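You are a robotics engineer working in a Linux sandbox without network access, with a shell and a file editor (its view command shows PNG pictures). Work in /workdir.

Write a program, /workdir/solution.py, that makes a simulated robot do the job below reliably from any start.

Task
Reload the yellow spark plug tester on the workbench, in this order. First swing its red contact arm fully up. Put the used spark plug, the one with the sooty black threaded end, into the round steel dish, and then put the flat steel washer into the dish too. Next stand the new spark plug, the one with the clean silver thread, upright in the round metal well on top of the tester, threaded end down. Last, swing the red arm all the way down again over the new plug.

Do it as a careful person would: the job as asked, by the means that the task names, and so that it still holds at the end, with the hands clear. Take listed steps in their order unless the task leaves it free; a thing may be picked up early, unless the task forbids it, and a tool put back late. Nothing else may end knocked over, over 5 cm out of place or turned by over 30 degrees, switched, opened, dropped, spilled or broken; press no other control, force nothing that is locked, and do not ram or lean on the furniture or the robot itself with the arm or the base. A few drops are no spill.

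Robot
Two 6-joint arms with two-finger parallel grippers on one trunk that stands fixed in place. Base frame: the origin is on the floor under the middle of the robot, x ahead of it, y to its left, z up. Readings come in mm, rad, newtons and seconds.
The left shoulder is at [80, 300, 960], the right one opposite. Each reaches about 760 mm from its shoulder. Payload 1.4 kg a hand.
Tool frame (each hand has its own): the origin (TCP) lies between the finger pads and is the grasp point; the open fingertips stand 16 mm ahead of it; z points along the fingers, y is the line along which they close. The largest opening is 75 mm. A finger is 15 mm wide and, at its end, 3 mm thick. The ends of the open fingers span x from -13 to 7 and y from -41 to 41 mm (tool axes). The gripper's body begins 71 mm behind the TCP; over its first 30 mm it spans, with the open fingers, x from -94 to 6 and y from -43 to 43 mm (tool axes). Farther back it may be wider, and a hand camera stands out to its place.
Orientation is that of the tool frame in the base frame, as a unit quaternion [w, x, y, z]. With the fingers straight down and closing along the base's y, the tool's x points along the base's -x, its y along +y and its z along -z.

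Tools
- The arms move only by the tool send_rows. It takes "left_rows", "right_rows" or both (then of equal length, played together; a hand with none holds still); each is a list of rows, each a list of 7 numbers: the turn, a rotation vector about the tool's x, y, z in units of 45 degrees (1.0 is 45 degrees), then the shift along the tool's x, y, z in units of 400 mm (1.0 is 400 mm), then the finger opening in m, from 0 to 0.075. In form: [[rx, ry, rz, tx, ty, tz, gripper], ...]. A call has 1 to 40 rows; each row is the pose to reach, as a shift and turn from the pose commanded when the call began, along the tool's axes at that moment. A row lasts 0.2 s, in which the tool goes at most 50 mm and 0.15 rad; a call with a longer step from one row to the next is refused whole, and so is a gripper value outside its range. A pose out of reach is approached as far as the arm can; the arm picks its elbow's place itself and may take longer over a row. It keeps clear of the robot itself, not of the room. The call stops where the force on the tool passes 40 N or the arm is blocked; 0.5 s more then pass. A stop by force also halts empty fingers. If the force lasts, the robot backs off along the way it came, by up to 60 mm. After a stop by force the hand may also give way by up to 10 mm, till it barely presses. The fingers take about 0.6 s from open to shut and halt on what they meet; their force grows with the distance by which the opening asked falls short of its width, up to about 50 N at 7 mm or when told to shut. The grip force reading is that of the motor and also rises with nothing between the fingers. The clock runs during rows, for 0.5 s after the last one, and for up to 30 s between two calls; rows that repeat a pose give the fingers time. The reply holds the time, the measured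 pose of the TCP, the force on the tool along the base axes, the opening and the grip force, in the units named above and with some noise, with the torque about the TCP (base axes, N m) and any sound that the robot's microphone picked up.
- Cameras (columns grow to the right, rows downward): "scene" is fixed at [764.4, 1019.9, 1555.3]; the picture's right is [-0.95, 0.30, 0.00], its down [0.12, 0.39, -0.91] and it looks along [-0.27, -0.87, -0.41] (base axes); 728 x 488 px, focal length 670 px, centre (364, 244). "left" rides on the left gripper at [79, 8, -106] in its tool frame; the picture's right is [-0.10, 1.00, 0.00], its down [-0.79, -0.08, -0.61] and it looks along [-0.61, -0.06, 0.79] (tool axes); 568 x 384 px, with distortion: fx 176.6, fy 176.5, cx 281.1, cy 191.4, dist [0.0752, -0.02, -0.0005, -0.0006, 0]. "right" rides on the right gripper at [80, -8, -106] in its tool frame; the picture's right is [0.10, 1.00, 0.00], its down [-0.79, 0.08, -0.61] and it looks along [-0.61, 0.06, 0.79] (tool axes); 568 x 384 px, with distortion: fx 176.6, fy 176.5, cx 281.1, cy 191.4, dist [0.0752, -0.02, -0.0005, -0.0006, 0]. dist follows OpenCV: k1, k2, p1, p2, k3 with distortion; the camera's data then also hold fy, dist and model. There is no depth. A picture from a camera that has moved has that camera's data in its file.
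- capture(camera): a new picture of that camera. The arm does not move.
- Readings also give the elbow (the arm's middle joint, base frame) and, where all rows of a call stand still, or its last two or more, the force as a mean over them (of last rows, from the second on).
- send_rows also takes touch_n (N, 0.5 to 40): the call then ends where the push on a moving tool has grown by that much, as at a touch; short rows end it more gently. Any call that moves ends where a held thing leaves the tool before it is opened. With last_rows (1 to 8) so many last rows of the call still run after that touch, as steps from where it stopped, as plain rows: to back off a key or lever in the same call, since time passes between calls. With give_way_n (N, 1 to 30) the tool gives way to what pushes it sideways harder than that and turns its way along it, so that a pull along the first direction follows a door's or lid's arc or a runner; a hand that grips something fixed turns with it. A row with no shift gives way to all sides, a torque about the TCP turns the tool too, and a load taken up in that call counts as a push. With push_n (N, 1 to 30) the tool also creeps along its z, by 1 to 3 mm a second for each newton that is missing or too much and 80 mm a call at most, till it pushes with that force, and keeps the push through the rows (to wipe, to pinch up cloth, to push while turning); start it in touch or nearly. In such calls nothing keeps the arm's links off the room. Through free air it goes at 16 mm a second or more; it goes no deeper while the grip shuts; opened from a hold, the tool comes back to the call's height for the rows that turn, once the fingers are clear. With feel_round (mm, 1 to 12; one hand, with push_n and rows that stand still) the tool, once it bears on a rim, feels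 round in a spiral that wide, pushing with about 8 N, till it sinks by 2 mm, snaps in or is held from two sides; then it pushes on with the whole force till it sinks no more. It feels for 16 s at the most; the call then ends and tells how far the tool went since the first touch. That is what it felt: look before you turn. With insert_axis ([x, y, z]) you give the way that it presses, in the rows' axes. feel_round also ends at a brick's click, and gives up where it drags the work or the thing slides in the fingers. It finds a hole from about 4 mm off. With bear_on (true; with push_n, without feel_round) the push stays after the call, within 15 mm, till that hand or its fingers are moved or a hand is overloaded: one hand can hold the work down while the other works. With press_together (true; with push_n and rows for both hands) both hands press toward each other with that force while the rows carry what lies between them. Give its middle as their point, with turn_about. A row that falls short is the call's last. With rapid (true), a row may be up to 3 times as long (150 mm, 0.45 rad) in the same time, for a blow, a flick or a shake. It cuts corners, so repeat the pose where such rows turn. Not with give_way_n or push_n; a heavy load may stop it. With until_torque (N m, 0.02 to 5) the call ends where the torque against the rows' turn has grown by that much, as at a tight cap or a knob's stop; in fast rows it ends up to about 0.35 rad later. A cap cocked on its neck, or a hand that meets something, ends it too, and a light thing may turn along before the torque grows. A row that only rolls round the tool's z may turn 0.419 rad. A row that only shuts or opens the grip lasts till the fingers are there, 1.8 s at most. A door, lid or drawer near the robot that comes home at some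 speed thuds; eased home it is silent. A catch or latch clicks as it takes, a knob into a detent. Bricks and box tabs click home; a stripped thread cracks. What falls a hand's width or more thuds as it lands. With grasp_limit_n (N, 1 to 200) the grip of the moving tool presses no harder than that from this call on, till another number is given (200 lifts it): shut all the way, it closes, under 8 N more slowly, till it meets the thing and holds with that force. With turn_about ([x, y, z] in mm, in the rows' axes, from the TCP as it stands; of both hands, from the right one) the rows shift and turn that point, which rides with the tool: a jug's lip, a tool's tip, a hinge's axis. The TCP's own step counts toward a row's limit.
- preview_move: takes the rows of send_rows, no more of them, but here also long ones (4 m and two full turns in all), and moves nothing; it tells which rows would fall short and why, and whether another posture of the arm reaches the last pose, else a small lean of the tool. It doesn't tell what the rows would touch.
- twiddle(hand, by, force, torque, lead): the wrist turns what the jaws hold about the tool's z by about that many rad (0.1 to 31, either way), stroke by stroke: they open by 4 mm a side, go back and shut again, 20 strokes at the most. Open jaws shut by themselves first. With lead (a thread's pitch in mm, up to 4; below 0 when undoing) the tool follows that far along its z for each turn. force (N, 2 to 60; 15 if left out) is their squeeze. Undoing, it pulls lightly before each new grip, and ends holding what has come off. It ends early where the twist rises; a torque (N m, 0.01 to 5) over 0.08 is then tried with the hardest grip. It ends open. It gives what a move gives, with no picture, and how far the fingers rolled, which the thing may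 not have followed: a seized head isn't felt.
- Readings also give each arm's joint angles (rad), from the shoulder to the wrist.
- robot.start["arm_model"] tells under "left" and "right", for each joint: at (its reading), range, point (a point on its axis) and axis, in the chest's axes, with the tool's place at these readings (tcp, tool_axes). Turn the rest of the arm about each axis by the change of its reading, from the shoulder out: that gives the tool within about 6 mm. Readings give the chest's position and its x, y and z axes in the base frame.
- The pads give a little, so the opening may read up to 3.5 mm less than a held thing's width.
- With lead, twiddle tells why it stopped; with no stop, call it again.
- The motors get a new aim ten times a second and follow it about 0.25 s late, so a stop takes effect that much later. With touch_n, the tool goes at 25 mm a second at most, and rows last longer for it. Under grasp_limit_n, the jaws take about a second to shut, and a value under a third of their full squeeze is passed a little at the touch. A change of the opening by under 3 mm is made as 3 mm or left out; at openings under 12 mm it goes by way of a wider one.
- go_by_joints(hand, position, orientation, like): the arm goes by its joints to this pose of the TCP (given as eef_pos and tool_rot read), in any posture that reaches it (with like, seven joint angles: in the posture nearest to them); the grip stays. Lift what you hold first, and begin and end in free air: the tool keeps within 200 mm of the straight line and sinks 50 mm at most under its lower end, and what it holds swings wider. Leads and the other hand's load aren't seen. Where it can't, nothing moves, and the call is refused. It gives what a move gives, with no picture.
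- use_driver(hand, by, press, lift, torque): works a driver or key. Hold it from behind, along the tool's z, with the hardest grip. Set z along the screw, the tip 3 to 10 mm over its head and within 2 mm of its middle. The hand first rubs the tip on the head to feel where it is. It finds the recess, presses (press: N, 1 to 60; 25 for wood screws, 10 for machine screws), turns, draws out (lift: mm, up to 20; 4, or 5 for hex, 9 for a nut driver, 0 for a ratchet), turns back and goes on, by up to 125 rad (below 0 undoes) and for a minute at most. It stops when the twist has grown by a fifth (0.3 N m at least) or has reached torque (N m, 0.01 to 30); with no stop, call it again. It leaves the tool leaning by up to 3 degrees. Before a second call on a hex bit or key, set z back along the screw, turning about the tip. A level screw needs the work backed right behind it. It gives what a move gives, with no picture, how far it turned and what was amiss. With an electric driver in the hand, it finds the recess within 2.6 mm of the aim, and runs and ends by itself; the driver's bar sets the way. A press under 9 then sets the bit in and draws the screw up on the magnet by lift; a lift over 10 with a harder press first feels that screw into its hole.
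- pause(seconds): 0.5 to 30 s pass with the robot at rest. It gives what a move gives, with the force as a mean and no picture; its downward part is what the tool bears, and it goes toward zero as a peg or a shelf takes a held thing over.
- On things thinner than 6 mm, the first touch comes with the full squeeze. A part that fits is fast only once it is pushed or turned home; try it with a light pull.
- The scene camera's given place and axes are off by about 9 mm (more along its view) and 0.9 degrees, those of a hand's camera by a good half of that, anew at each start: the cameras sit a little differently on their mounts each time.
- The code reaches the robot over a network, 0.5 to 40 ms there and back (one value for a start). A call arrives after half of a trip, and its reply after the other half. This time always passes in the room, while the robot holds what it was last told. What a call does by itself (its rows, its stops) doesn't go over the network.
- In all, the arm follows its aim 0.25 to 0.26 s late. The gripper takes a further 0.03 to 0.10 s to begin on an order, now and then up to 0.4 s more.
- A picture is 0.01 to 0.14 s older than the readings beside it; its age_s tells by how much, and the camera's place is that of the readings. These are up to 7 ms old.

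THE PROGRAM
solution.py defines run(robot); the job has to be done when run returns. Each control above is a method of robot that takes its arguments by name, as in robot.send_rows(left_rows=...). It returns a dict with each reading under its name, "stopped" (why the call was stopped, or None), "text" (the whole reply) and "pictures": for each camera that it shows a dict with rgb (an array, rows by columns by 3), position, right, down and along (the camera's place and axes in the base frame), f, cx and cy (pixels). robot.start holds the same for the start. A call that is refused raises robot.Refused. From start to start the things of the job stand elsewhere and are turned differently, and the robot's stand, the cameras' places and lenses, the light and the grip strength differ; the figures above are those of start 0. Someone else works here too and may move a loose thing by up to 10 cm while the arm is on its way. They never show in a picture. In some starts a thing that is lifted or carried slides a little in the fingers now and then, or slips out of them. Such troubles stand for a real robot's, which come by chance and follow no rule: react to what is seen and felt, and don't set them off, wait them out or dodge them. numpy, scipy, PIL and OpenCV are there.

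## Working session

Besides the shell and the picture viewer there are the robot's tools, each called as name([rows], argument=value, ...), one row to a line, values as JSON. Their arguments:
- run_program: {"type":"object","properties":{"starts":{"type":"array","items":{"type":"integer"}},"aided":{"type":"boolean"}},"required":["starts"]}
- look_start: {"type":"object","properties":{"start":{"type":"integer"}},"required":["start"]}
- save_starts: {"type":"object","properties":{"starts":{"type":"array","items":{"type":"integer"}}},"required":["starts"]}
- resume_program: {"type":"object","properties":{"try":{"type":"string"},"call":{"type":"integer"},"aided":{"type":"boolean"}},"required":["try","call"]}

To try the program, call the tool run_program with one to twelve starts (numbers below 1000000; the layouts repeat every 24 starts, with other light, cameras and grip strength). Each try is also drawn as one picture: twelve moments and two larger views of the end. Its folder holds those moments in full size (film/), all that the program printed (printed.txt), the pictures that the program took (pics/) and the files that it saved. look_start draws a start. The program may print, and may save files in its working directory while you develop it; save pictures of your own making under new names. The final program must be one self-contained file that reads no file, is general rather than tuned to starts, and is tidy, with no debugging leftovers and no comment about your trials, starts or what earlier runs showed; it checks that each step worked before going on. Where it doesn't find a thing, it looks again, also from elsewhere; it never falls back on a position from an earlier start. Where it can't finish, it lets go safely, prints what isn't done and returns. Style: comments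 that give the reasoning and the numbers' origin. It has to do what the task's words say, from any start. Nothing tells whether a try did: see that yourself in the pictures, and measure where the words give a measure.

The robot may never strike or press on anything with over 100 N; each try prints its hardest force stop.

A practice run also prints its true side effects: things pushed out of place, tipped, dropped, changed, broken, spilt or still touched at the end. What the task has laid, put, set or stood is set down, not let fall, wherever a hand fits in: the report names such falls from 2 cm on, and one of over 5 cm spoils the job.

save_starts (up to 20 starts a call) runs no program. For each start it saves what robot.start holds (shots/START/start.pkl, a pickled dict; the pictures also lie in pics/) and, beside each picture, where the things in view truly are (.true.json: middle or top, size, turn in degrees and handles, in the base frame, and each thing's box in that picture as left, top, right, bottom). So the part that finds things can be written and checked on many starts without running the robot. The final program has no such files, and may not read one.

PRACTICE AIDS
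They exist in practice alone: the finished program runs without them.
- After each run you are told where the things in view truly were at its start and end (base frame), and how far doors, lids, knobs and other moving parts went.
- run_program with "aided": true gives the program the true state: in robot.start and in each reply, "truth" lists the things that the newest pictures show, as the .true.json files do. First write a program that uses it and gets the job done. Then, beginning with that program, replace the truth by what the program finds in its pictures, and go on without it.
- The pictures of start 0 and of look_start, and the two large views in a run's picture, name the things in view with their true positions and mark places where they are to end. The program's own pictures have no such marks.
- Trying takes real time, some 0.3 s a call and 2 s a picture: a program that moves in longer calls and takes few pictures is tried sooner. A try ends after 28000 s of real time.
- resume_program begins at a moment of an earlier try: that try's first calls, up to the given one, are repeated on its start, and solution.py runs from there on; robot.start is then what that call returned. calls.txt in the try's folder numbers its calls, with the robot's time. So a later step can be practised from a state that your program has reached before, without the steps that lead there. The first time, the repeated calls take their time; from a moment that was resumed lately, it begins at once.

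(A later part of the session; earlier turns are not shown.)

```bash
cd /workdir && ls && wc -l src/* tools/* && cat src/p7_job.py
```

```text
pics
runs
shots
solution.py
src
start0
tools
view
   127 src/p1_base.py
   238 src/p2_view.py
   240 src/p3_arm.py
   107 src/p4_things.py
   250 src/p5_loose.py
   287 src/p6_bench.py
   363 src/p7_job.py
     4 tools/build.sh
    11 tools/crop.py
    50 tools/dev.py
    20 tools/e1.py
    22 tools/e2.py
    15 tools/e3.py
    24 tools/e4.py
    80 tools/e5.py
    17 tools/e6.py
     7 tools/ed.py
    33 tools/explib.py
    48 tools/fing.py
   134 tools/fit0.py
    23 tools/fr.py
     9 tools/fr2.py
     7 tools/fr3.py
    39 tools/gen3.py
    49 tools/kin.py
    19 tools/mkviews.py
    12 tools/mont.py
    24 tools/ortho.py
     1 tools/poses3.py
    22 tools/reach.py
    55 tools/reg.py
    41 tools/reg2.py
     3 tools/show.py
    11 tools/summ.py
    15 tools/v2.py
    19 tools/v3.py
    14 tools/v4.py
    21 tools/v5.py
    27 tools/vlib.py
  2488 total
# ---- The job -----------------------------------------------------------------------------------
HOVER = 55.0        # how far above its work a hand stops to look
KNOB_OPENING = 38.0
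KNOB_GRIP = np.array([-3.0, 0.0, 4.0])      # where the knob's middle is held, in the tool frame


def way_up(axes):
    """The steepest way that keeps a thing midway between the fingers, and so in sight."""
    return unit(UP - times(axes[..., 2, 1], axes[..., 1]))


def ways_round(thing, axes):
    """A thing is round, so a grip on it may be turned about its axis. Gives the grip's frames
    in the room, shaped (axis, way, 3, 3), and what each way costs."""
    if abs(axes[0, 2]) < 0.5:
        # Beyond 45 degrees the upper finger would hardly reach past a lying plug's axis.
        leans = np.arange(-45, 46, 7.5) * DEG
        level = tool_axes(np.arctan2(axes[:, 1], axes[:, 0]) + np.pi, 0.0)
        return level[:, None] @ turn(times(leans, EYE[0])), (leans / (25 * DEG)) ** 2
    azimuths = np.arange(-75, 76, 7.5) * DEG
    frames = tool_axes(azimuths, np.pi / 2 if isinstance(thing, Plug) else 0.0)
    return np.broadcast_to(frames, (len(axes),) + frames.shape), 0.3 * azimuths ** 2


class Job(Bench):
    # -- Choosing grips
    def work_poses(self, arm, thing, grip, middles, axes):
        """For each resting pose of a thing, the best tool pose for this grip, and its cost."""
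        frames, costs = ways_round(thing, axes)
        turns = frames @ grip.T
        seat = arm.hold[0] if arm.held else thing.seat(grip, turns[0])
        places = middles[:, None] - apply(turns, seat)
        # With open fingers, the hand has to be higher if it leans sideways.
        opening = thing.width + 16 if arm.held else thing.opening
        floor = np.where(np.abs(axes[:, 2]) < 0.5, middles[:, 2] - thing.height, 0)[:, None]
        opened = places + times(np.maximum(floor + tip_depth(turns, opening) - places[..., 2], 0), UP)
        room = np.minimum(joint_room(arm.joints_for(places, turns)),
                          joint_room(arm.joints_for(opened + HOVER * way_up(turns), turns)))
        usable = room > 0.04
        costs = np.where(usable, costs + (np.maximum(0.14 - room, 0) / 0.05) ** 2, np.inf)
        if usable.any():
            # Lifted off what it stands on, the hand must be free and should have room to spare.
            low, high = (self.clearance(arm, opened[usable] + lift * UP, turns[usable], opening,
                                        (thing, self.other(arm))) for lift in (4, 12))
            costs[usable] += np.where(low > 2.5, (np.maximum(11 - high, 0) / 2.5) ** 2, np.inf)
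        best = np.arange(len(middles)), costs.argmin(1)
        return costs[best], places[best], turns[best]

    def best_pose(self, arm, thing, grip, middles, axes, extra=0.0):
        costs, places, turns = self.work_poses(arm, thing, grip, np.atleast_2d(middles),
                                               np.atleast_2d(axes))
        best = (costs + extra).argmin()
        if np.isinf(costs[best]):
            raise Failed(f"the {arm.name} hand can't get there with the {thing.name}")
        dbg('pose', arm.name, 'cost', costs[best], places[best], 'z', turns[best][:, 2] * 10, 'lean', np.arcsin(turns[best][2, 1]) / DEG, 'room', joint_room(arm.joints_for(places[best], turns[best])))  # DBG
        return places[best], turns[best]

    def resting_poses(self, thing, points, yaw_step):
        """A thing lying on each of these points, a plug in all directions: middles, axes and
        the points of its rims."""
        axes = heading(np.arange(0, 360, yaw_step) * DEG) if isinstance(thing, Plug) else UP[None]
        rims = np.array([thing.rims(0, axis) for axis in axes])
        at, turned = combinations(range(len(points)), range(len(axes)))
        middles = points[at] + thing.height * UP
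        return middles, axes[turned], middles[:, None] + rims[turned]

    def places_in_dish(self, thing):
        """Resting poses on the dish's floor, clear of what lies there, and their costs."""
        points = level_grid(self.dish.place, (36, 36), 12 if thing is self.washer else 18,
                            DISH_FLOOR).reshape(-1, 3)
        middles, axes, rims = self.resting_poses(thing, points, 30)
        room = DISH_FLOOR_RADIUS - norm((rims - self.dish.place)[..., :2]).max(1)
        if thing is self.washer:
            room = np.minimum(room, self.used_plug.distance(rims).min(1) - 4)
            extra = 0
        else:   # to one side, which leaves the other free for the washer
            extra = -np.abs(middles - self.dish.place)[:, 1] / 18
        costs = extra + (np.maximum(12 - room, 0) / 6) ** 2
        return middles[room > 3], axes[room > 3], costs[room > 3]

    def places_in_well(self, thing):
        return self.tester.world(WELL + PLUG_HALF * UP)[None], -UP[None], np.zeros(1)

    def places_on_bench(self, thing):
        """Resting poses on bare wood, well away from the bench's edge and from everything."""
        points = level_grid((540, 0), (60, 280), 20, BENCH)[:, ::3].reshape(-1, 3)
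        room = np.min([self.on_map(self.bare_room, points) - 10] + [
            other.distance(points) for other in self.things if other.known and other is not thing], 0)
        costs = (np.maximum(70 - room, 0) / 20) ** 2 + norm(points - thing.place) / 150
        chosen = [i for i in np.argsort(costs) if room[i] > 40][:14]
        middles, axes, _ = self.resting_poses(thing, points[chosen], 22.5)
        return middles, axes, np.repeat(costs[chosen], len(middles) // max(len(chosen), 1))

    def plan(self, thing, goal):
        """Arm and grip with which to take a thing. Where no grip suits both its place and the
        goal, also a resting pose on the bench from which another grip leads on."""
        *stops, stop_costs = self.places_on_bench(thing)
        *ends, end_costs = goal
        choices, first, between, last = [], [], [], []
        for arm in self.arms:
            for grip, cost in thing.grips:
                costs = self.work_poses(arm, thing, grip, np.r_[[thing.place], stops[0]],
                                        np.r_[[thing.axis], stops[1]])[0]
                choices.append((arm, grip))
                first.append(cost + costs[0])
                between.append(costs[1:])
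                last.append(cost + (self.work_poses(arm, thing, grip, *ends)[0] + end_costs).min())
        first, between, last = np.array(first), np.array(between).T, np.array(last)
        direct = first + last
        # Laying it down and taking it again is one more chance of a mishap, which costs extra.
        relayed = (first + between).min(1) + (between + last).min(1) + stop_costs + 6
        dbg('plan', thing.name, 'first', first.min(), 'last', last.min(), 'direct', direct.min(), 'relayed', relayed.min(initial=np.inf))  # DBG
        if direct.min() <= relayed.min(initial=1e3):
            return *choices[direct.argmin()], None
        if relayed.min(initial=np.inf) == np.inf:
            raise Failed(f"no hand can bring the {thing.name} there")
        stop = relayed.argmin()
        dbg('stop', stops[0][stop], stops[1][stop])  # DBG
        return *choices[(first + between[stop]).argmin()], (stops[0][stop], stops[1][stop])

    # -- Taking and laying down
    def floor_under(self, point):
        if self.dish.known and self.dish.covers(point):
            return DISH_FLOOR
        return CASE_TOP if self.tester.covers(point) else BENCH

    @staticmethod
    def standing_on(floor, place, axes, opening):
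        """The tool's place over or under the given one at which its lower tip is on the floor."""
        return place * [1, 1, 0] + times(floor + tip_depth(axes, opening), UP)

    @staticmethod
    def touch_down(arm, place, axes):
        """Come to a pose in which the hand or its load bears on something below. The force
        readings are too coarse to tell that; instead, a growing push no longer lowers the soft
        arm. Gives how much too high the hand stays, and the push."""
        arm.go_straight(place + 20 * way_up(axes), axes, 8)
        arm.go_straight(place + 9 * way_up(axes), axes, 4)
        arm.go_straight(place, axes, 3, push=0)
        for push in (0.7, 1.4, 2.2, 3.0):
            before = (arm.pose[0] - place)[2]
            arm.follow(arm.aim, push=push)
            above = (arm.pose[0] - place)[2]
            dbg('  down', push, before, arm.pose[0] - place)  # DBG
            if above < -3 or (above < 2 and before - above < 0.7 and push > 1):
                break
        return above, push

    @staticmethod
    def check_hold(arm):
        """The opening reads some mm less than what is held, most so at the fingertips."""
        if not -6 < arm.opening - arm.held.width < 3:
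            raise Failed(f"the {arm.held.name} isn't properly in the fingers")

    def has_moved(self, thing, view):
        """How far a thing's ends are from where they were taken to be, or None if unseen."""
        place, axis = thing.place, thing.axis
        if not self.spot(thing, [view]):
            return None
        return norm(thing.place - place) + 20 * norm(thing.axis - axis)

    def take(self, arm, thing, grip):
        """Take a lying thing and lift it. It is looked at from above and again from between the
        open fingers, as someone may shift it in the meantime."""
        def pose():
            place, axes = self.best_pose(arm, thing, grip, thing.place, thing.axis)
            return self.standing_on(floor, place, axes, thing.opening), axes

        floor = self.floor_under(thing.place)
        dbg('take', thing.name, arm.name, 'grip', np.arcsin(grip[0, 2]) / DEG, grip[1, 1])  # DBG
        place, axes = pose()
        self.travel(arm, place + HOVER * way_up(axes), axes, thing.opening)
        moved = self.has_moved(thing, self.look(arm))
        if moved is None or moved > 8:
            thing.known = moved is not None
            raise Failed(f"the {thing.name} isn't where it was")
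        place = self.standing_on(floor, thing.place - axes @ thing.seat(grip, axes), axes,
                                 thing.opening)
        above, push = self.touch_down(arm, place, axes)
        if (self.has_moved(thing, self.look(arm)) or 0) > 5 or above > 3.5:
            raise Failed(f"the fingers didn't come down beside the {thing.name}")
        # A leaning hand sinks as it closes, so that its lower tip stays on the floor.
        openings = np.arange(thing.opening, thing.width - 3, -3)
        arm.trace(self.standing_on(floor, place, axes, openings), axes, openings=openings,
                  push=push, grasp_limit_n=thing.squeeze)
        arm.set_opening(0, push)
        place, axes = arm.pose
        arm.held, arm.hold = thing, (thing.seat(grip, axes), grip[:, 0 if thing.axis[2] < 0.5 else 2])
        dbg('closed', arm.opening, 'seat', arm.hold[0], 'seen', (thing.place - place) @ axes, 'tip', place[2] - tip_depth(axes, thing.width) - floor)  # DBG
        self.check_hold(arm)
        arm.go_straight(place + 30 * way_up(axes), axes, 5)
        self.check_hold(arm)

    def lay_down(self, arm, place, axes):
        """Lower the held thing from above this pose till it or a fingertip bears, and let go."""
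        thing = arm.held
        floor = self.floor_under(place + axes @ arm.hold[0])
        # Fingers that reach below the thing's underside land first.
        floor = max(floor, place[2] - tip_depth(axes, thing.width))
        self.check_hold(arm)
        above, _ = self.touch_down(arm, self.standing_on(floor, place, axes, thing.width), axes)
        self.check_hold(arm)
        if above > 14:
            raise Failed(f"something is in the way of the {thing.name}")
        # Without the push, the fingers don't drag the dish along as they part.
        openings = thing.width + np.array([-8, -8, 0, 4, 8, 12, 16])
        arm.held = None
        arm.trace(self.standing_on(floor + above, place, axes, np.maximum(openings, thing.width)),
                  axes, openings=openings, push=0)
        place = self.standing_on(floor, place, axes, openings[-1])
        arm.go_straight(place + HOVER * way_up(axes), axes, 6)
        thing.place = np.r_[thing.place[:2], self.floor_under(thing.place) + thing.height]
        thing.axis = UP if thing is self.washer else unit(thing.axis * [1, 1, 0])

    def lay_on_bench(self, arm, grip, *resting):
        place, axes = self.best_pose(arm, arm.held, grip, *resting)
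        self.travel(arm, place + 30 * way_up(axes), axes)
        self.lay_down(arm, place, axes)

    def fetch(self, thing, places):
        """Get a thing into a hand in such a way that it can be put on one of the places."""
        for _ in range(3):
            if not thing.known:
                self.find(thing)
            arm, grip, stop = self.plan(thing, places(thing))
            self.park(self.other(arm))
            self.take(arm, thing, grip)
            if stop is None:
                return arm, grip
            self.lay_on_bench(arm, grip, *stop)
            arm.set_opening(thing.opening + 10)
            thing.known = self.spot(thing, [self.look(arm)])
        raise Failed(f"the {thing.name} doesn't come to lie as it should")

    def put_in_dish(self, thing):
        if not self.dish.known:
            self.find(self.dish)
        arm, grip = self.fetch(thing, self.places_in_dish)
        for _ in range(4):      # till the dish is seen to stand where the hand expects it
            place, axes = self.best_pose(arm, thing, grip, *self.places_in_dish(thing))
            self.travel(arm, place + HOVER * way_up(axes), axes)
            before = self.dish.place
            if (self.has_moved(self.dish, self.look(arm)) or 0) < 6:
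                break
        self.lay_down(arm, place + self.dish.place - before, axes)
        arm.set_opening(OPEN - 15)
        self.look(arm)
        self.watch(arm, thing.place, [-0.3, 0, 1], 45)

    # -- The well
    def measure_hold(self, arm, view):
        """Correct the held plug's pose in the fingers by a picture from the side. The pads keep
        it in their middle plane, which leaves two shifts and a turn."""
        place, axes = arm.pose

        def held(trials):
            return (arm.hold[0] + trials * [1, 0, 1],
                    turn(times(trials[..., 1], EYE[1])) @ arm.hold[1])

        def match(trials):
            middles, ways = held(trials)
            return patch.match(place + middles @ axes.T, ways @ axes.T)

        patch = Patch(view.without(self.tester.bodies()[1:]), place + axes @ arm.hold[0])
        trials = np.array(combinations([-8, -4, 0, 4, 8], [-0.3, -0.15, 0, 0.15, 0.3], [-5, 0, 5])).T
        best, score = climb(match, trials[match(trials).argmax()], [2, 0.07, 2])
        dbg('hold', best * [1, 1 / DEG, 1], score, 'off', LOG.off(self, arm.held, place + axes @ held(best)[0]), 'tilt', np.arccos(-(axes @ held(best)[1])[2]) / DEG)  # DBG
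        if score > 0.6:
            arm.hold = held(best)
        return score > 0.6

    def well_pose(self, arm):
        """The tool pose at which the held plug stands in the well."""
        axis = arm.hold[1]
        grip = np.array([axis, EYE[1], np.cross(axis, EYE[1])]).T
        return self.best_pose(arm, arm.held, grip, *self.places_in_well(arm.held))

    def stand_in_well(self):
        plug = self.new_plug
        arm, grip = self.fetch(plug, self.places_in_well)
        helper = self.other(arm)
        place, axes = self.well_pose(arm)
        self.travel(arm, place + (WELL_DEPTH + 22) * UP, axes)
        self.look(arm)
        side = axes[:, 1] * np.sign(axes[:, 1] @ (helper.foot - place))
        self.measure_hold(arm, self.watch(helper, plug.place - 25 * UP, side + 0.7 * UP, 45))
        for height in (WELL_DEPTH + 8, WELL_DEPTH - 4):
            place, axes = self.well_pose(arm)
            arm.go_straight(place + height * UP, axes, 4)
            dbg('at', height, arm.pose[0] - place)  # DBG
            self.look(arm)
            self.measure_hold(arm, self.look(helper))
        place, axes = self.well_pose(arm)
        for height, push in ((12, 0), (0, 0), (0, 1), (0, 2)):
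            arm.go_straight(place + height * UP, axes, 2, push=push)
            self.look(helper); dbg('at', height, arm.pose[0] - place, 'off', LOG.off(self, plug, plug.place))  # DBG
        arm.held = None
        arm.go_straight(arm.pose[0], axes, 3, push=0)
        arm.follow([arm.aim] * 5, [13, 17, 22, 30, 40], push=0)
        self.look(helper)
        arm.go_straight(place - 45 * axes[:, 2], axes, 6)
        self.look(helper); self.look(arm)
        plug.place, plug.axis = (value[0] for value in self.places_in_well(plug)[:2])

    # -- The lever
    def knob_poses(self, arm, angles):
        """Tool poses that hold the knob at these angles, and the least room of the joints. The
        pads close along the hinge, so the knob can turn between them."""
        azimuth = self.tester.yaw + np.pi / 2
        down, up = combinations(np.arange(50, 81, 5) * DEG, np.arange(60, 96, 5) * DEG)
        axes = tool_axes(azimuth, down[:, None] + np.outer(up - down, angles / LEVER_UP))
        places = self.tester.on_lever(angles) - axes @ KNOB_GRIP
        room = np.minimum(joint_room(arm.joints_for(places, axes)),
                          joint_room(arm.joints_for(places - 45 * axes[..., 2], axes))).min(1)
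        best = (np.minimum(room, 0.09) - 0.03 * np.abs(up - down) - 0.06 * np.abs(down - 1.1)).argmax()
        dbg('knob', arm.name, down[best] / DEG, up[best] / DEG, room[best])  # DBG
        return places[best], axes[best], room[best]

    def swing_lever(self, goal):
        # The arm is stiff along its reach and would shove the tester if it went past the upper
        # stop. Downwards it is soft, and pressing on makes the lever's catch take.
        angles = np.linspace(self.tester.lever, goal - (1 if goal == LEVER_UP else 10) * DEG, 36)
        arm, (places, axes, room) = max(((arm, self.knob_poses(arm, angles)) for arm in self.arms),
                                        key=lambda choice: choice[1][2])
        if room < 0:
            raise Failed("the red arm is out of reach")
        helper = self.other(arm)
        self.park(helper)
        self.travel(arm, places[0] - 45 * axes[0, :, 2], axes[0], KNOB_OPENING)
        self.look(arm)
        for short in (15, 0):
            arm.go_straight(places[0] - short * axes[0, :, 2], axes[0], 6)
        arm.set_opening(0, grasp_limit_n=10)
        arm.set_opening(0)
        dbg('knob grip', arm.opening, arm.pose[0] - places[0])  # DBG
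        if not 2 * KNOB_RADIUS - 4.5 < arm.opening < 2 * KNOB_RADIUS + 3:
            raise Failed("the fingers missed the red arm's knob")
        arm.trace(places, axes, push=0)
        end = np.abs(angles - goal).argmin()
        dbg('swung', arm.opening, arm.pose[0] - places[end])  # DBG
        arm.set_opening(KNOB_OPENING)
        arm.go_straight(places[end] - 45 * axes[end, :, 2], axes[end], 8)
        self.tester.lever = goal
        self.park(arm)
        self.travel(helper, *mirrored(helper, SURVEY[0]))
        view = self.look(helper, touched=True)
        seen = self.tester.lever_in(view)
        dbg('lever seen', seen and seen / DEG, LOG.truth.get('tester contact arm', {}).get('now'))  # DBG


def run(robot):
    job = Job(robot)
    job.survey()
    job.swing_lever(LEVER_UP)
    for step in (lambda: job.put_in_dish(job.used_plug), lambda: job.put_in_dish(job.washer), job.stand_in_well):
        for _ in range(3):
            try:
                step(); break
            except Failed as trouble:
                dbg('FAILED', trouble)
                if 'where it was' not in str(trouble): return
    job.swing_lever(LEVER_DOWN)
    for arm in job.arms: job.park(arm)
```

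```bash
cd /workdir && cat src/p1_base.py src/p3_arm.py
```

```text
"""Reload the spark plug tester.

The arms' readings are off by a centimetre and some degrees, while the plug's hexagon has about
1 mm of room in the well. So the tester, whose shape is known, serves as a calibration target:
each hand picture that shows it improves a model of that arm's errors, and the fingers in the
same pictures show how the camera sits on the hand. All places are given in the base frame as
tied to the tester, in mm and rad. Loose things are found anew right before they are taken.
"""
import copy

import cv2
import numpy as np
from scipy.spatial.transform import Rotation

DEG = np.pi / 180
EYE = np.eye(3)
UP = EYE[2]

# ---- Shapes of the things, measured in rectified pictures --------------------------------------
BENCH = 900.0               # height of the tester's foot; a deviation ends up in the arms' models
# Tester frame: origin under its middle, x along the case towards the well, y towards the post.
CASE = np.array([70.0, 55.0, 30.0])         # half sizes
CASE_ROUNDING = 5.0
CASE_TOP = BENCH + 60.0
DISPLAY_X, DISPLAY_Y, DISPLAY_Z = (-52.4, 22.1), -55.75, (13.6, 36.9)
POST_MIDDLE, POST = np.array([35.0, 46.5, 99.0]), np.array([8.4, 6.1, 40.0])
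KEY, KEY_RADIUS = np.array([-35.0, 0.0, 62.0]), 12.0
WELL = np.array([35.0, 10.0, 60.0])         # middle of its floor
WELL_DEPTH, WELL_RADIUS = 26.0, 16.6        # outer radius; the bore's is 13
HINGE = np.array([35.0, 46.2, 134.3])
KNOB_ALONG, KNOB_ABOVE, KNOB_RADIUS = 66.0, 13.0, 7.0    # knob's middle, from the hinge
LEVER_DOWN, LEVER_UP = 0.0, 110 * DEG       # the stops of the red contact arm ("lever" below)
# A plug's sections: from, to (from its middle towards the thread), radius.
THREAD, SHELL, HEXAGON = (23.5, 33.5, 6.8), (14.3, 23.5, 9.7), (5.0, 14.3, 11.4)
CERAMIC, CONE, TERMINAL = (-20.0, 5.0, 6.5), (-24.0, -20.0, 4.5), (-33.5, -24.0, 2.5)
PLUG_SECTIONS = (TERMINAL, CONE, CERAMIC, HEXAGON, SHELL, THREAD)
PLUG_HALF = 33.5
PLUG_LYING = 10.5                           # height of the axis when it lies on its hexagon
WASHER_RADIUS, WASHER_HOLE, WASHER_THICK = 12.0, 6.5, 2.8
DISH_RADIUS, DISH_FLOOR_RADIUS, DISH_HEIGHT, DISH_FLOOR = 74.0, 60.0, 41.0, BENCH + 3.0

# ---- Shape of the hand (tool frame), from its own pictures and from touching the bench ---------
# A finger is a flat triangle. Outline of its pad (x, z), from the straight edge on the camera's
# side round the tip to the sloping back edge, and its thickness along z.
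PAD = np.array([[6.5, -50], [6.5, 16.3], [-2.5, 16.3], [-4.3, 14], [-16.7, 4], [-25.8, -6],
                [-33.9, -16], [-42.4, -26]])
FINGER_Z = np.array([-40, -34, -26, -18, -12, -7, 0, 7, 14.0])
FINGER_THICK = np.array([19.3, 16.8, 13.5, 10.2, 7.7, 6.7, 5.5, 4.25, 3.0])
TIP_THICK = 2.7
OPEN = 75.0


class Failed(Exception):
    """A step didn't work out; the message says why."""


# ---- Geometry; most functions take stacks of vectors or matrices -------------------------------
def norm(v):
    return np.linalg.norm(v, axis=-1)


def unit(v):
    v = np.asarray(v, float)
    return v / np.maximum(norm(v), 1e-9)[..., None]


def turn(vector):
    """Rotation matrix of a rotation vector."""
    vector = np.asarray(vector, float)
    return Rotation.from_rotvec(vector.reshape(-1, 3)).as_matrix().reshape(vector.shape + (3,))


def turn_vector(matrix):
    return Rotation.from_matrix(matrix.reshape(-1, 3, 3)).as_rotvec().reshape(matrix.shape[:-1])


def flip(matrix):
    return np.swapaxes(matrix, -1, -2)


def apply(matrix, vector):
    return (matrix @ np.asarray(vector, float)[..., None])[..., 0]


def heading(angle):
    """Level unit vector at this angle from x."""
    return np.stack([np.cos(angle), np.sin(angle), np.zeros(np.shape(angle))], -1)


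def times(amounts, vector):
    return np.asarray(amounts, float)[..., None] * vector


def tool_axes(azimuth, tilt, roll=0.0):
    """Fingers leaning by tilt from straight down towards azimuth; the camera below at roll 0."""
    return turn(times(azimuth, UP)) @ turn(times(np.pi - tilt, EYE[1])) @ turn(times(roll, UP))


def combinations(*values):
    return [grid.ravel() for grid in np.meshgrid(*values, indexing="ij")]


def level_grid(middle, half, step, height):
    """Points of a level rectangle, shaped (x, y, 3)."""
    xs, ys = (m + np.arange(-h, h + step / 2, step) for m, h in zip(middle, half))
    return np.stack(np.meshgrid(xs, ys, [height], indexing="ij"), -1)[:, :, 0]


def box_distance(beyond):
    """Signed distance from a box or cylinder, given how far a point is beyond each face."""
    return norm(np.maximum(beyond, 0)) + np.minimum(beyond.max(-1), 0)


def box_corners(middle, half):
    return middle + half * np.array(combinations(*[(-1, 1)] * 3)).T


def circle(middle, axis, radius, count=12):
    first = unit(np.cross(axis, EYE[np.abs(axis).argmin()]))
    return middle + radius * turn(times(np.arange(count) * 2 * np.pi / count, axis)) @ first


def rod_distance(points, a, b):
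    share = np.clip((points - a) @ (b - a) / ((b - a) @ (b - a)), 0, 1)
    return norm(points - a - times(share, b - a))


# ---- The arms ----------------------------------------------------------------------------------
# From robot.start["arm_model"], with the arm stretched upwards: the axis of each of the six
# joints and the link that follows it. Both arms use the right one's sense of turning here.
JOINT_AXES = EYE[[2, 1, 1, 1, 0, 2]]
LINKS = np.array([[20, 0, 0], [0, 0, 264], [-60, 0, 245], [0, 0, 74], [0, 0, 0], [44, 0, 166.3]])
UPPER_ARM, FOREARM, FOREARM_BEND = 264.0, np.hypot(60, 245), np.arctan2(60, 245)
# The ranges of the joints; the elbow is kept from stretching, where it would lose a direction.
JOINT_LOW = np.array([-1.5, -1.0, FOREARM_BEND + 0.16, -1.535, -1.45, -2.059])
JOINT_HIGH = np.array([1.5, 2.0, 3.0, 1.535, 1.45, 2.059])
# Friction stops each joint this far short of its command; by the gears' play, the link stays
# a little more behind. Both were measured over many poses.
STICKING = np.array([0.22, 0.7, 0.55, 0.5, 0.28, 0.3]) * DEG
PLAY = np.array([0.15, 0.04, 0.01, 0.01, 0.04, 0.05]) * DEG
SLACK = np.array([0.25, 0.4, 0.35, 0.2, 0.15, 0.4]) * DEG    # not worth reversing a joint for
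STIFFNESS = np.array([80, 80, 80, 10, 10, 10]) * 1000.0      # N mm per rad, from their give
# The unknown errors of an arm, and how large each is apt to be.
BASE_SHIFT, BASE_TURN, ZEROS, SAG, MOUNT_SHIFT, MOUNT_TURN = (
    slice(0, 3), slice(3, 6), slice(6, 12), slice(12, 15), slice(15, 18), slice(18, 21))
ERROR_SIZES = np.r_[15, 25, 12, np.array([0.8, 0.8, 2.5, 0.1, 0.4, 0.3, 2.8, 1.4, 2.2]) * DEG,
                    np.array([0.08, 0.3, 0.12]) * DEG, 6, 6, 6, np.full(3, 0.35 * DEG)]
UNMODELLED = np.diag(np.repeat([0.45, 0.08 * DEG], 3) ** 2)     # what they leave of a camera pose


def forward(joints):
    """Tool pose from the foot of the arm (its first axis, at the shoulder's height)."""
    place, axes = 0.0, EYE
    for i, link in enumerate(LINKS):
        axes = axes @ turn(times(joints[..., i], JOINT_AXES[i]))
        place = place + axes @ link
    return place, axes


def inverse(place, axes):
    """Joints for a tool pose; beyond reach, the elbow's comes out below its range. The last two
    axes meet in a point in the arm's upright plane, which leaves a two-link problem."""
    wrist = place - axes @ LINKS[5]
    azimuth = np.arctan2(wrist[..., 1], wrist[..., 0])
    local = turn(times(-azimuth, UP)) @ axes
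    pitch = np.arctan2(local[..., 0, 2], local[..., 2, 2]) % (2 * np.pi)
    out = norm(wrist[..., :2]) - LINKS[0, 0] - LINKS[3, 2] * np.sin(pitch)
    up = wrist[..., 2] - LINKS[3, 2] * np.cos(pitch)
    cosine = (out ** 2 + up ** 2 - UPPER_ARM ** 2 - FOREARM ** 2) / (2 * UPPER_ARM * FOREARM)
    bend = np.arccos(np.clip(cosine, -1, 1))
    shoulder = np.arctan2(out, up) - np.arctan2(FOREARM * np.sin(bend),
                                                UPPER_ARM + FOREARM * np.cos(bend))
    elbow = bend + FOREARM_BEND
    return np.stack([azimuth, shoulder, elbow, pitch - shoulder - elbow,
                     -np.arcsin(np.clip(local[..., 1, 2], -1, 1)),
                     np.arctan2(local[..., 1, 0], local[..., 1, 1])], -1)


def joint_room(joints):
    """Least distance of a joint from its limits. The nearly stretched elbow turns far for a
    small step of the hand, so its distance counts a quarter."""
    return np.minimum((joints - JOINT_LOW) * [1, 1, 0.25, 1, 1, 1], JOINT_HIGH - joints).min(-1)


def rows_for(change, shift, angle):
    """How many rows a change of pose takes, given the most that one row is to shift and turn."""
    return int(max(norm(change[:3]) / shift, norm(change[3:]) / angle)) + 1


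class Arm:
    """One arm: its readings, the model of their errors, and moves to true poses."""

    def __init__(self, robot, name):
        self.robot, self.name = robot, name
        self.side = 1 if name == "left" else -1
        self.foot = np.array([60.0, 300.0 * self.side, 960.0])
        self.errors = np.zeros(len(ERROR_SIZES))
        self.covariance = np.diag(ERROR_SIZES ** 2)
        self.sightings = []         # fitted camera poses, from which the errors are estimated
        self.sense = np.zeros(6)    # side of the friction band at which each joint rests, -1 to 1
        self.sticking = STICKING    # refined after each free move, as is the droop
        self.droop = np.zeros(6)    # command less reading, without the friction's part
        self.held = None            # the thing in the fingers
        self.hold = None            # its middle and axis in the tool frame
        self.wood = None
        self.read(robot.start)
        self.aim = self.reached = self.command = self.sent = self.joints
        self.asked_opening = min(self.opening, OPEN)
        picture = robot.start["pictures"][name]
        place, axes = forward(self.joints)
        camera = np.array([picture["right"], picture["down"], picture["along"]]).T
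        self.given_mount = ((picture["position"] - self.foot - place) @ axes,
                            axes.T @ turn(turn_vector(camera)))

    def read(self, reply):
        """Take over a reply. The joint angles are coarser than the pose, which refines them."""
        q = np.array(reply[self.name + "_joint angles"])
        joints = np.r_[-self.side * q[0], q[1], q[3], q[4], -self.side * (q[5:] - [np.pi / 2, 0])]
        place = reply[self.name + "_eef_pos"] - self.foot
        axes = Rotation.from_quat(np.roll(reply[self.name + "_tool_rot"], -1)).as_matrix()
        noise = np.repeat([0.1, 1e-3], 3)
        slopes = pose_change(*forward(joints + 7e-4 * np.eye(6)), *forward(joints)) / noise
        miss = pose_change(place, axes, *forward(joints)) / noise
        self.joints = joints + 7e-4 * np.linalg.solve(slopes @ slopes.T + np.eye(6), slopes @ miss)
        self.opening = reply[self.name + "_gripper_width"]
        if self.held:
            place, axes = self.pose
            self.held.place, self.held.axis = place + axes @ self.hold[0], axes @ self.hold[1]

    # -- From readings to true poses and back
    def deflection(self, joints, errors):
        """Link angles less motor angles: wrong zeros, and sag that grows with gravity's lever."""
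        pitch = joints[..., 1:4].sum(-1)
        zero = np.zeros_like(pitch)
        reach = 2.6 * np.sin(joints[..., 1]) - 1.5
        lean = np.tanh(5 * np.sin(joints[..., 4]) * np.cos(pitch))
        loads = np.stack([zero, reach, zero, np.sin(pitch), lean, zero], -1)
        sag = errors[..., SAG] + np.array([0.16, 0.25, 0.18]) * DEG
        return errors[..., ZEROS] + loads * sag[..., [0, 0, 0, 1, 2, 2]]

    def pose_at(self, joints, errors=None):
        errors = self.errors if errors is None else errors
        place, axes = forward(joints + self.deflection(joints, errors))
        base = turn(errors[..., BASE_TURN])
        return self.foot + errors[..., BASE_SHIFT] + apply(base, place), base @ axes

    def joints_for(self, place, axes):
        base = turn(self.errors[BASE_TURN])
        joints = inverse((place - self.foot - self.errors[BASE_SHIFT]) @ base, base.T @ axes)
        return joints - self.deflection(joints - self.errors[ZEROS], self.errors)

    @property
    def links(self):
        """The present joint angles behind the gears' play."""
        return self.joints - PLAY * self.sense

    @property
    def pose(self):
        return self.pose_at(self.links)

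    def camera_pose(self, joints, errors):
        """The camera's true pose at these joints; with None for them, in the tool frame."""
        place = self.given_mount[0] + errors[..., MOUNT_SHIFT]
        axes = turn(errors[..., MOUNT_TURN]) @ self.given_mount[1]
        if joints is None:
            return place, axes
        tool_place, tool = self.pose_at(joints, errors)
        return tool_place + apply(tool, place), tool @ axes

    def camera_slopes(self, joints):
        """The camera's pose and how it changes with each of the errors."""
        pose, steps = self.camera_pose(joints, self.errors), 1e-3 * ERROR_SIZES
        return pose, pose_change(*self.camera_pose(joints, self.errors + np.diag(steps)),
                                 *pose).T / steps

    def camera_spread(self, joints):
        """The camera's pose and its covariance."""
        pose, slopes = self.camera_slopes(joints)
        return pose, slopes @ self.covariance @ slopes.T + 4 * UNMODELLED

    def learn(self, joints, fit):
        """Add a fitted camera pose and estimate the errors anew from all of them."""
        self.sightings.append((joints, fit))
        for _ in range(2):
            total, pull = np.diag(ERROR_SIZES ** -2), -self.errors / ERROR_SIZES ** 2
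            for age, (at, (place, axes, matrix, vector)) in enumerate(self.sightings[::-1]):
                pose, slopes = self.camera_slopes(at)
                # What the model leaves out limits what one picture can tell. The newest counts
                # most, so that the model is best where the hand is at work.
                doubt = UNMODELLED * (1 if at is None else 0.3 + np.sqrt(age))
                soften = slopes.T @ np.linalg.inv(np.eye(6) + matrix @ doubt)
                total += soften @ matrix @ slopes
                pull += soften @ (matrix @ pose_change(place, axes, *pose) + vector)
            self.covariance = np.linalg.inv(total)
            self.errors = self.errors + self.covariance @ pull

    # -- Moving
    def steer(self, aim):
        """Work out the command for one row: every joint is sent as far beyond its aim as
        friction and play will hold it back. A joint jumps when it reverses, so it stays put
        rather than go back by a little, and the wrist makes up for the three large ones."""
        def moving(wanted):
            ahead = wanted - self.reached
            return np.abs(ahead) > np.where(ahead * self.sense < 0, SLACK, 0.04 * DEG)

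        wanted = np.r_[np.where(moving(aim), aim, self.reached)[:3], aim[3:]]
        places = forward(np.r_[[aim, wanted], wanted + DEG * np.eye(6)[3:5]])[0]
        wanted[3:5] += DEG * (places[0] - places[1]) @ np.linalg.pinv(places[2:] - places[1])
        moves = moving(wanted)
        self.sense = np.where(moves, np.sign(wanted - self.reached), self.sense)
        self.aim, self.reached = aim, np.where(moves, wanted, self.reached)
        beyond = wanted + self.droop + (self.sticking + PLAY) * self.sense
        self.command = np.where(moves, beyond, self.command)

    def follow(self, path, openings=None, push=None, **options):
        """Go through these joint angles, a row each or as many as the rows' limits ask for.
        With push (N, 0 too) the hand is taken to be in touch, and presses down that hard."""
        path = np.atleast_2d(path)
        openings = np.broadcast_to(self.asked_opening if openings is None else openings, len(path))
        force = (self.held.weight if self.held else 0) - (push or 0)
        steps = [np.r_[self.sent, 0]]
        for aim, self.asked_opening in zip(path, np.clip(openings, 0, OPEN)):
            self.steer(aim)
            # Merely aiming lower would bend the soft wrist and slide the fingertips forward;
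            # so each joint gets just its share of the force.
            levers = (forward(aim + 1e-3 * np.eye(6))[0] - forward(aim)[0])[:, 2] / 1e-3
            last, self.sent = self.sent, np.clip(self.command + force * levers / STIFFNESS,
                                                 JOINT_LOW - [0, 0, 0.08, 0, 0, 0], JOINT_HIGH)
            count = rows_for(pose_change(*forward(self.sent), *forward(last)), 45, 0.135)
            steps += [np.r_[command, self.asked_opening]
                      for command in np.linspace(last, self.sent, count + 1)[1:]]
        steps = np.array(steps + 2 * steps[-1:])    # the robot's solver needs two more to arrive
        for first in range(0, len(steps) - 1, 40):
            part = steps[first:first + 41]
            places, axes = forward(part[:, :6])
            rows = np.c_[turn_vector(axes[0].T @ axes) / (45 * DEG),
                         (places - places[0]) @ axes[0] / 400, part[:, 6] / 1000]
            reply = self.robot.send_rows(**{self.name + "_rows": rows[1:].tolist()}, **options)
            self.read(reply)
            if reply["stopped"]:
                self.aim = self.reached = self.command = self.sent = self.joints
                raise Failed(f"the {self.name} arm stopped: {reply['stopped']}")
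        if push is None:
            miss, self.reached = self.reached - self.links, self.links
            self.droop = np.clip(self.droop + 0.3 * miss, -1.2 * DEG, 1.2 * DEG)
            self.sticking = np.clip(self.sticking + 0.2 * miss * self.sense,
                                    0.3 * STICKING, 1.7 * STICKING)

    def trace(self, places, axes, **options):
        """Go through these true tool poses."""
        path = self.joints_for(places, axes)
        if joint_room(path).min() < -0.035:
            raise Failed(f"a pose is out of the {self.name} arm's reach")
        self.follow(path, **options)

    def go_straight(self, place, axes, step, **options):
        """Go along a straight line from the last aim, step mm a row."""
        start_place, start_axes = self.pose_at(self.aim)
        change = pose_change(place, axes, start_place, start_axes)
        shares = np.linspace(0, 1, rows_for(change, step, 0.08) + 1)[1:, None]
        self.trace(start_place + shares * change[:3], turn(shares * change[3:]) @ start_axes,
                   **options)

    def set_opening(self, opening, push=0, **options):
        self.follow(self.aim, opening, push, **options)
```

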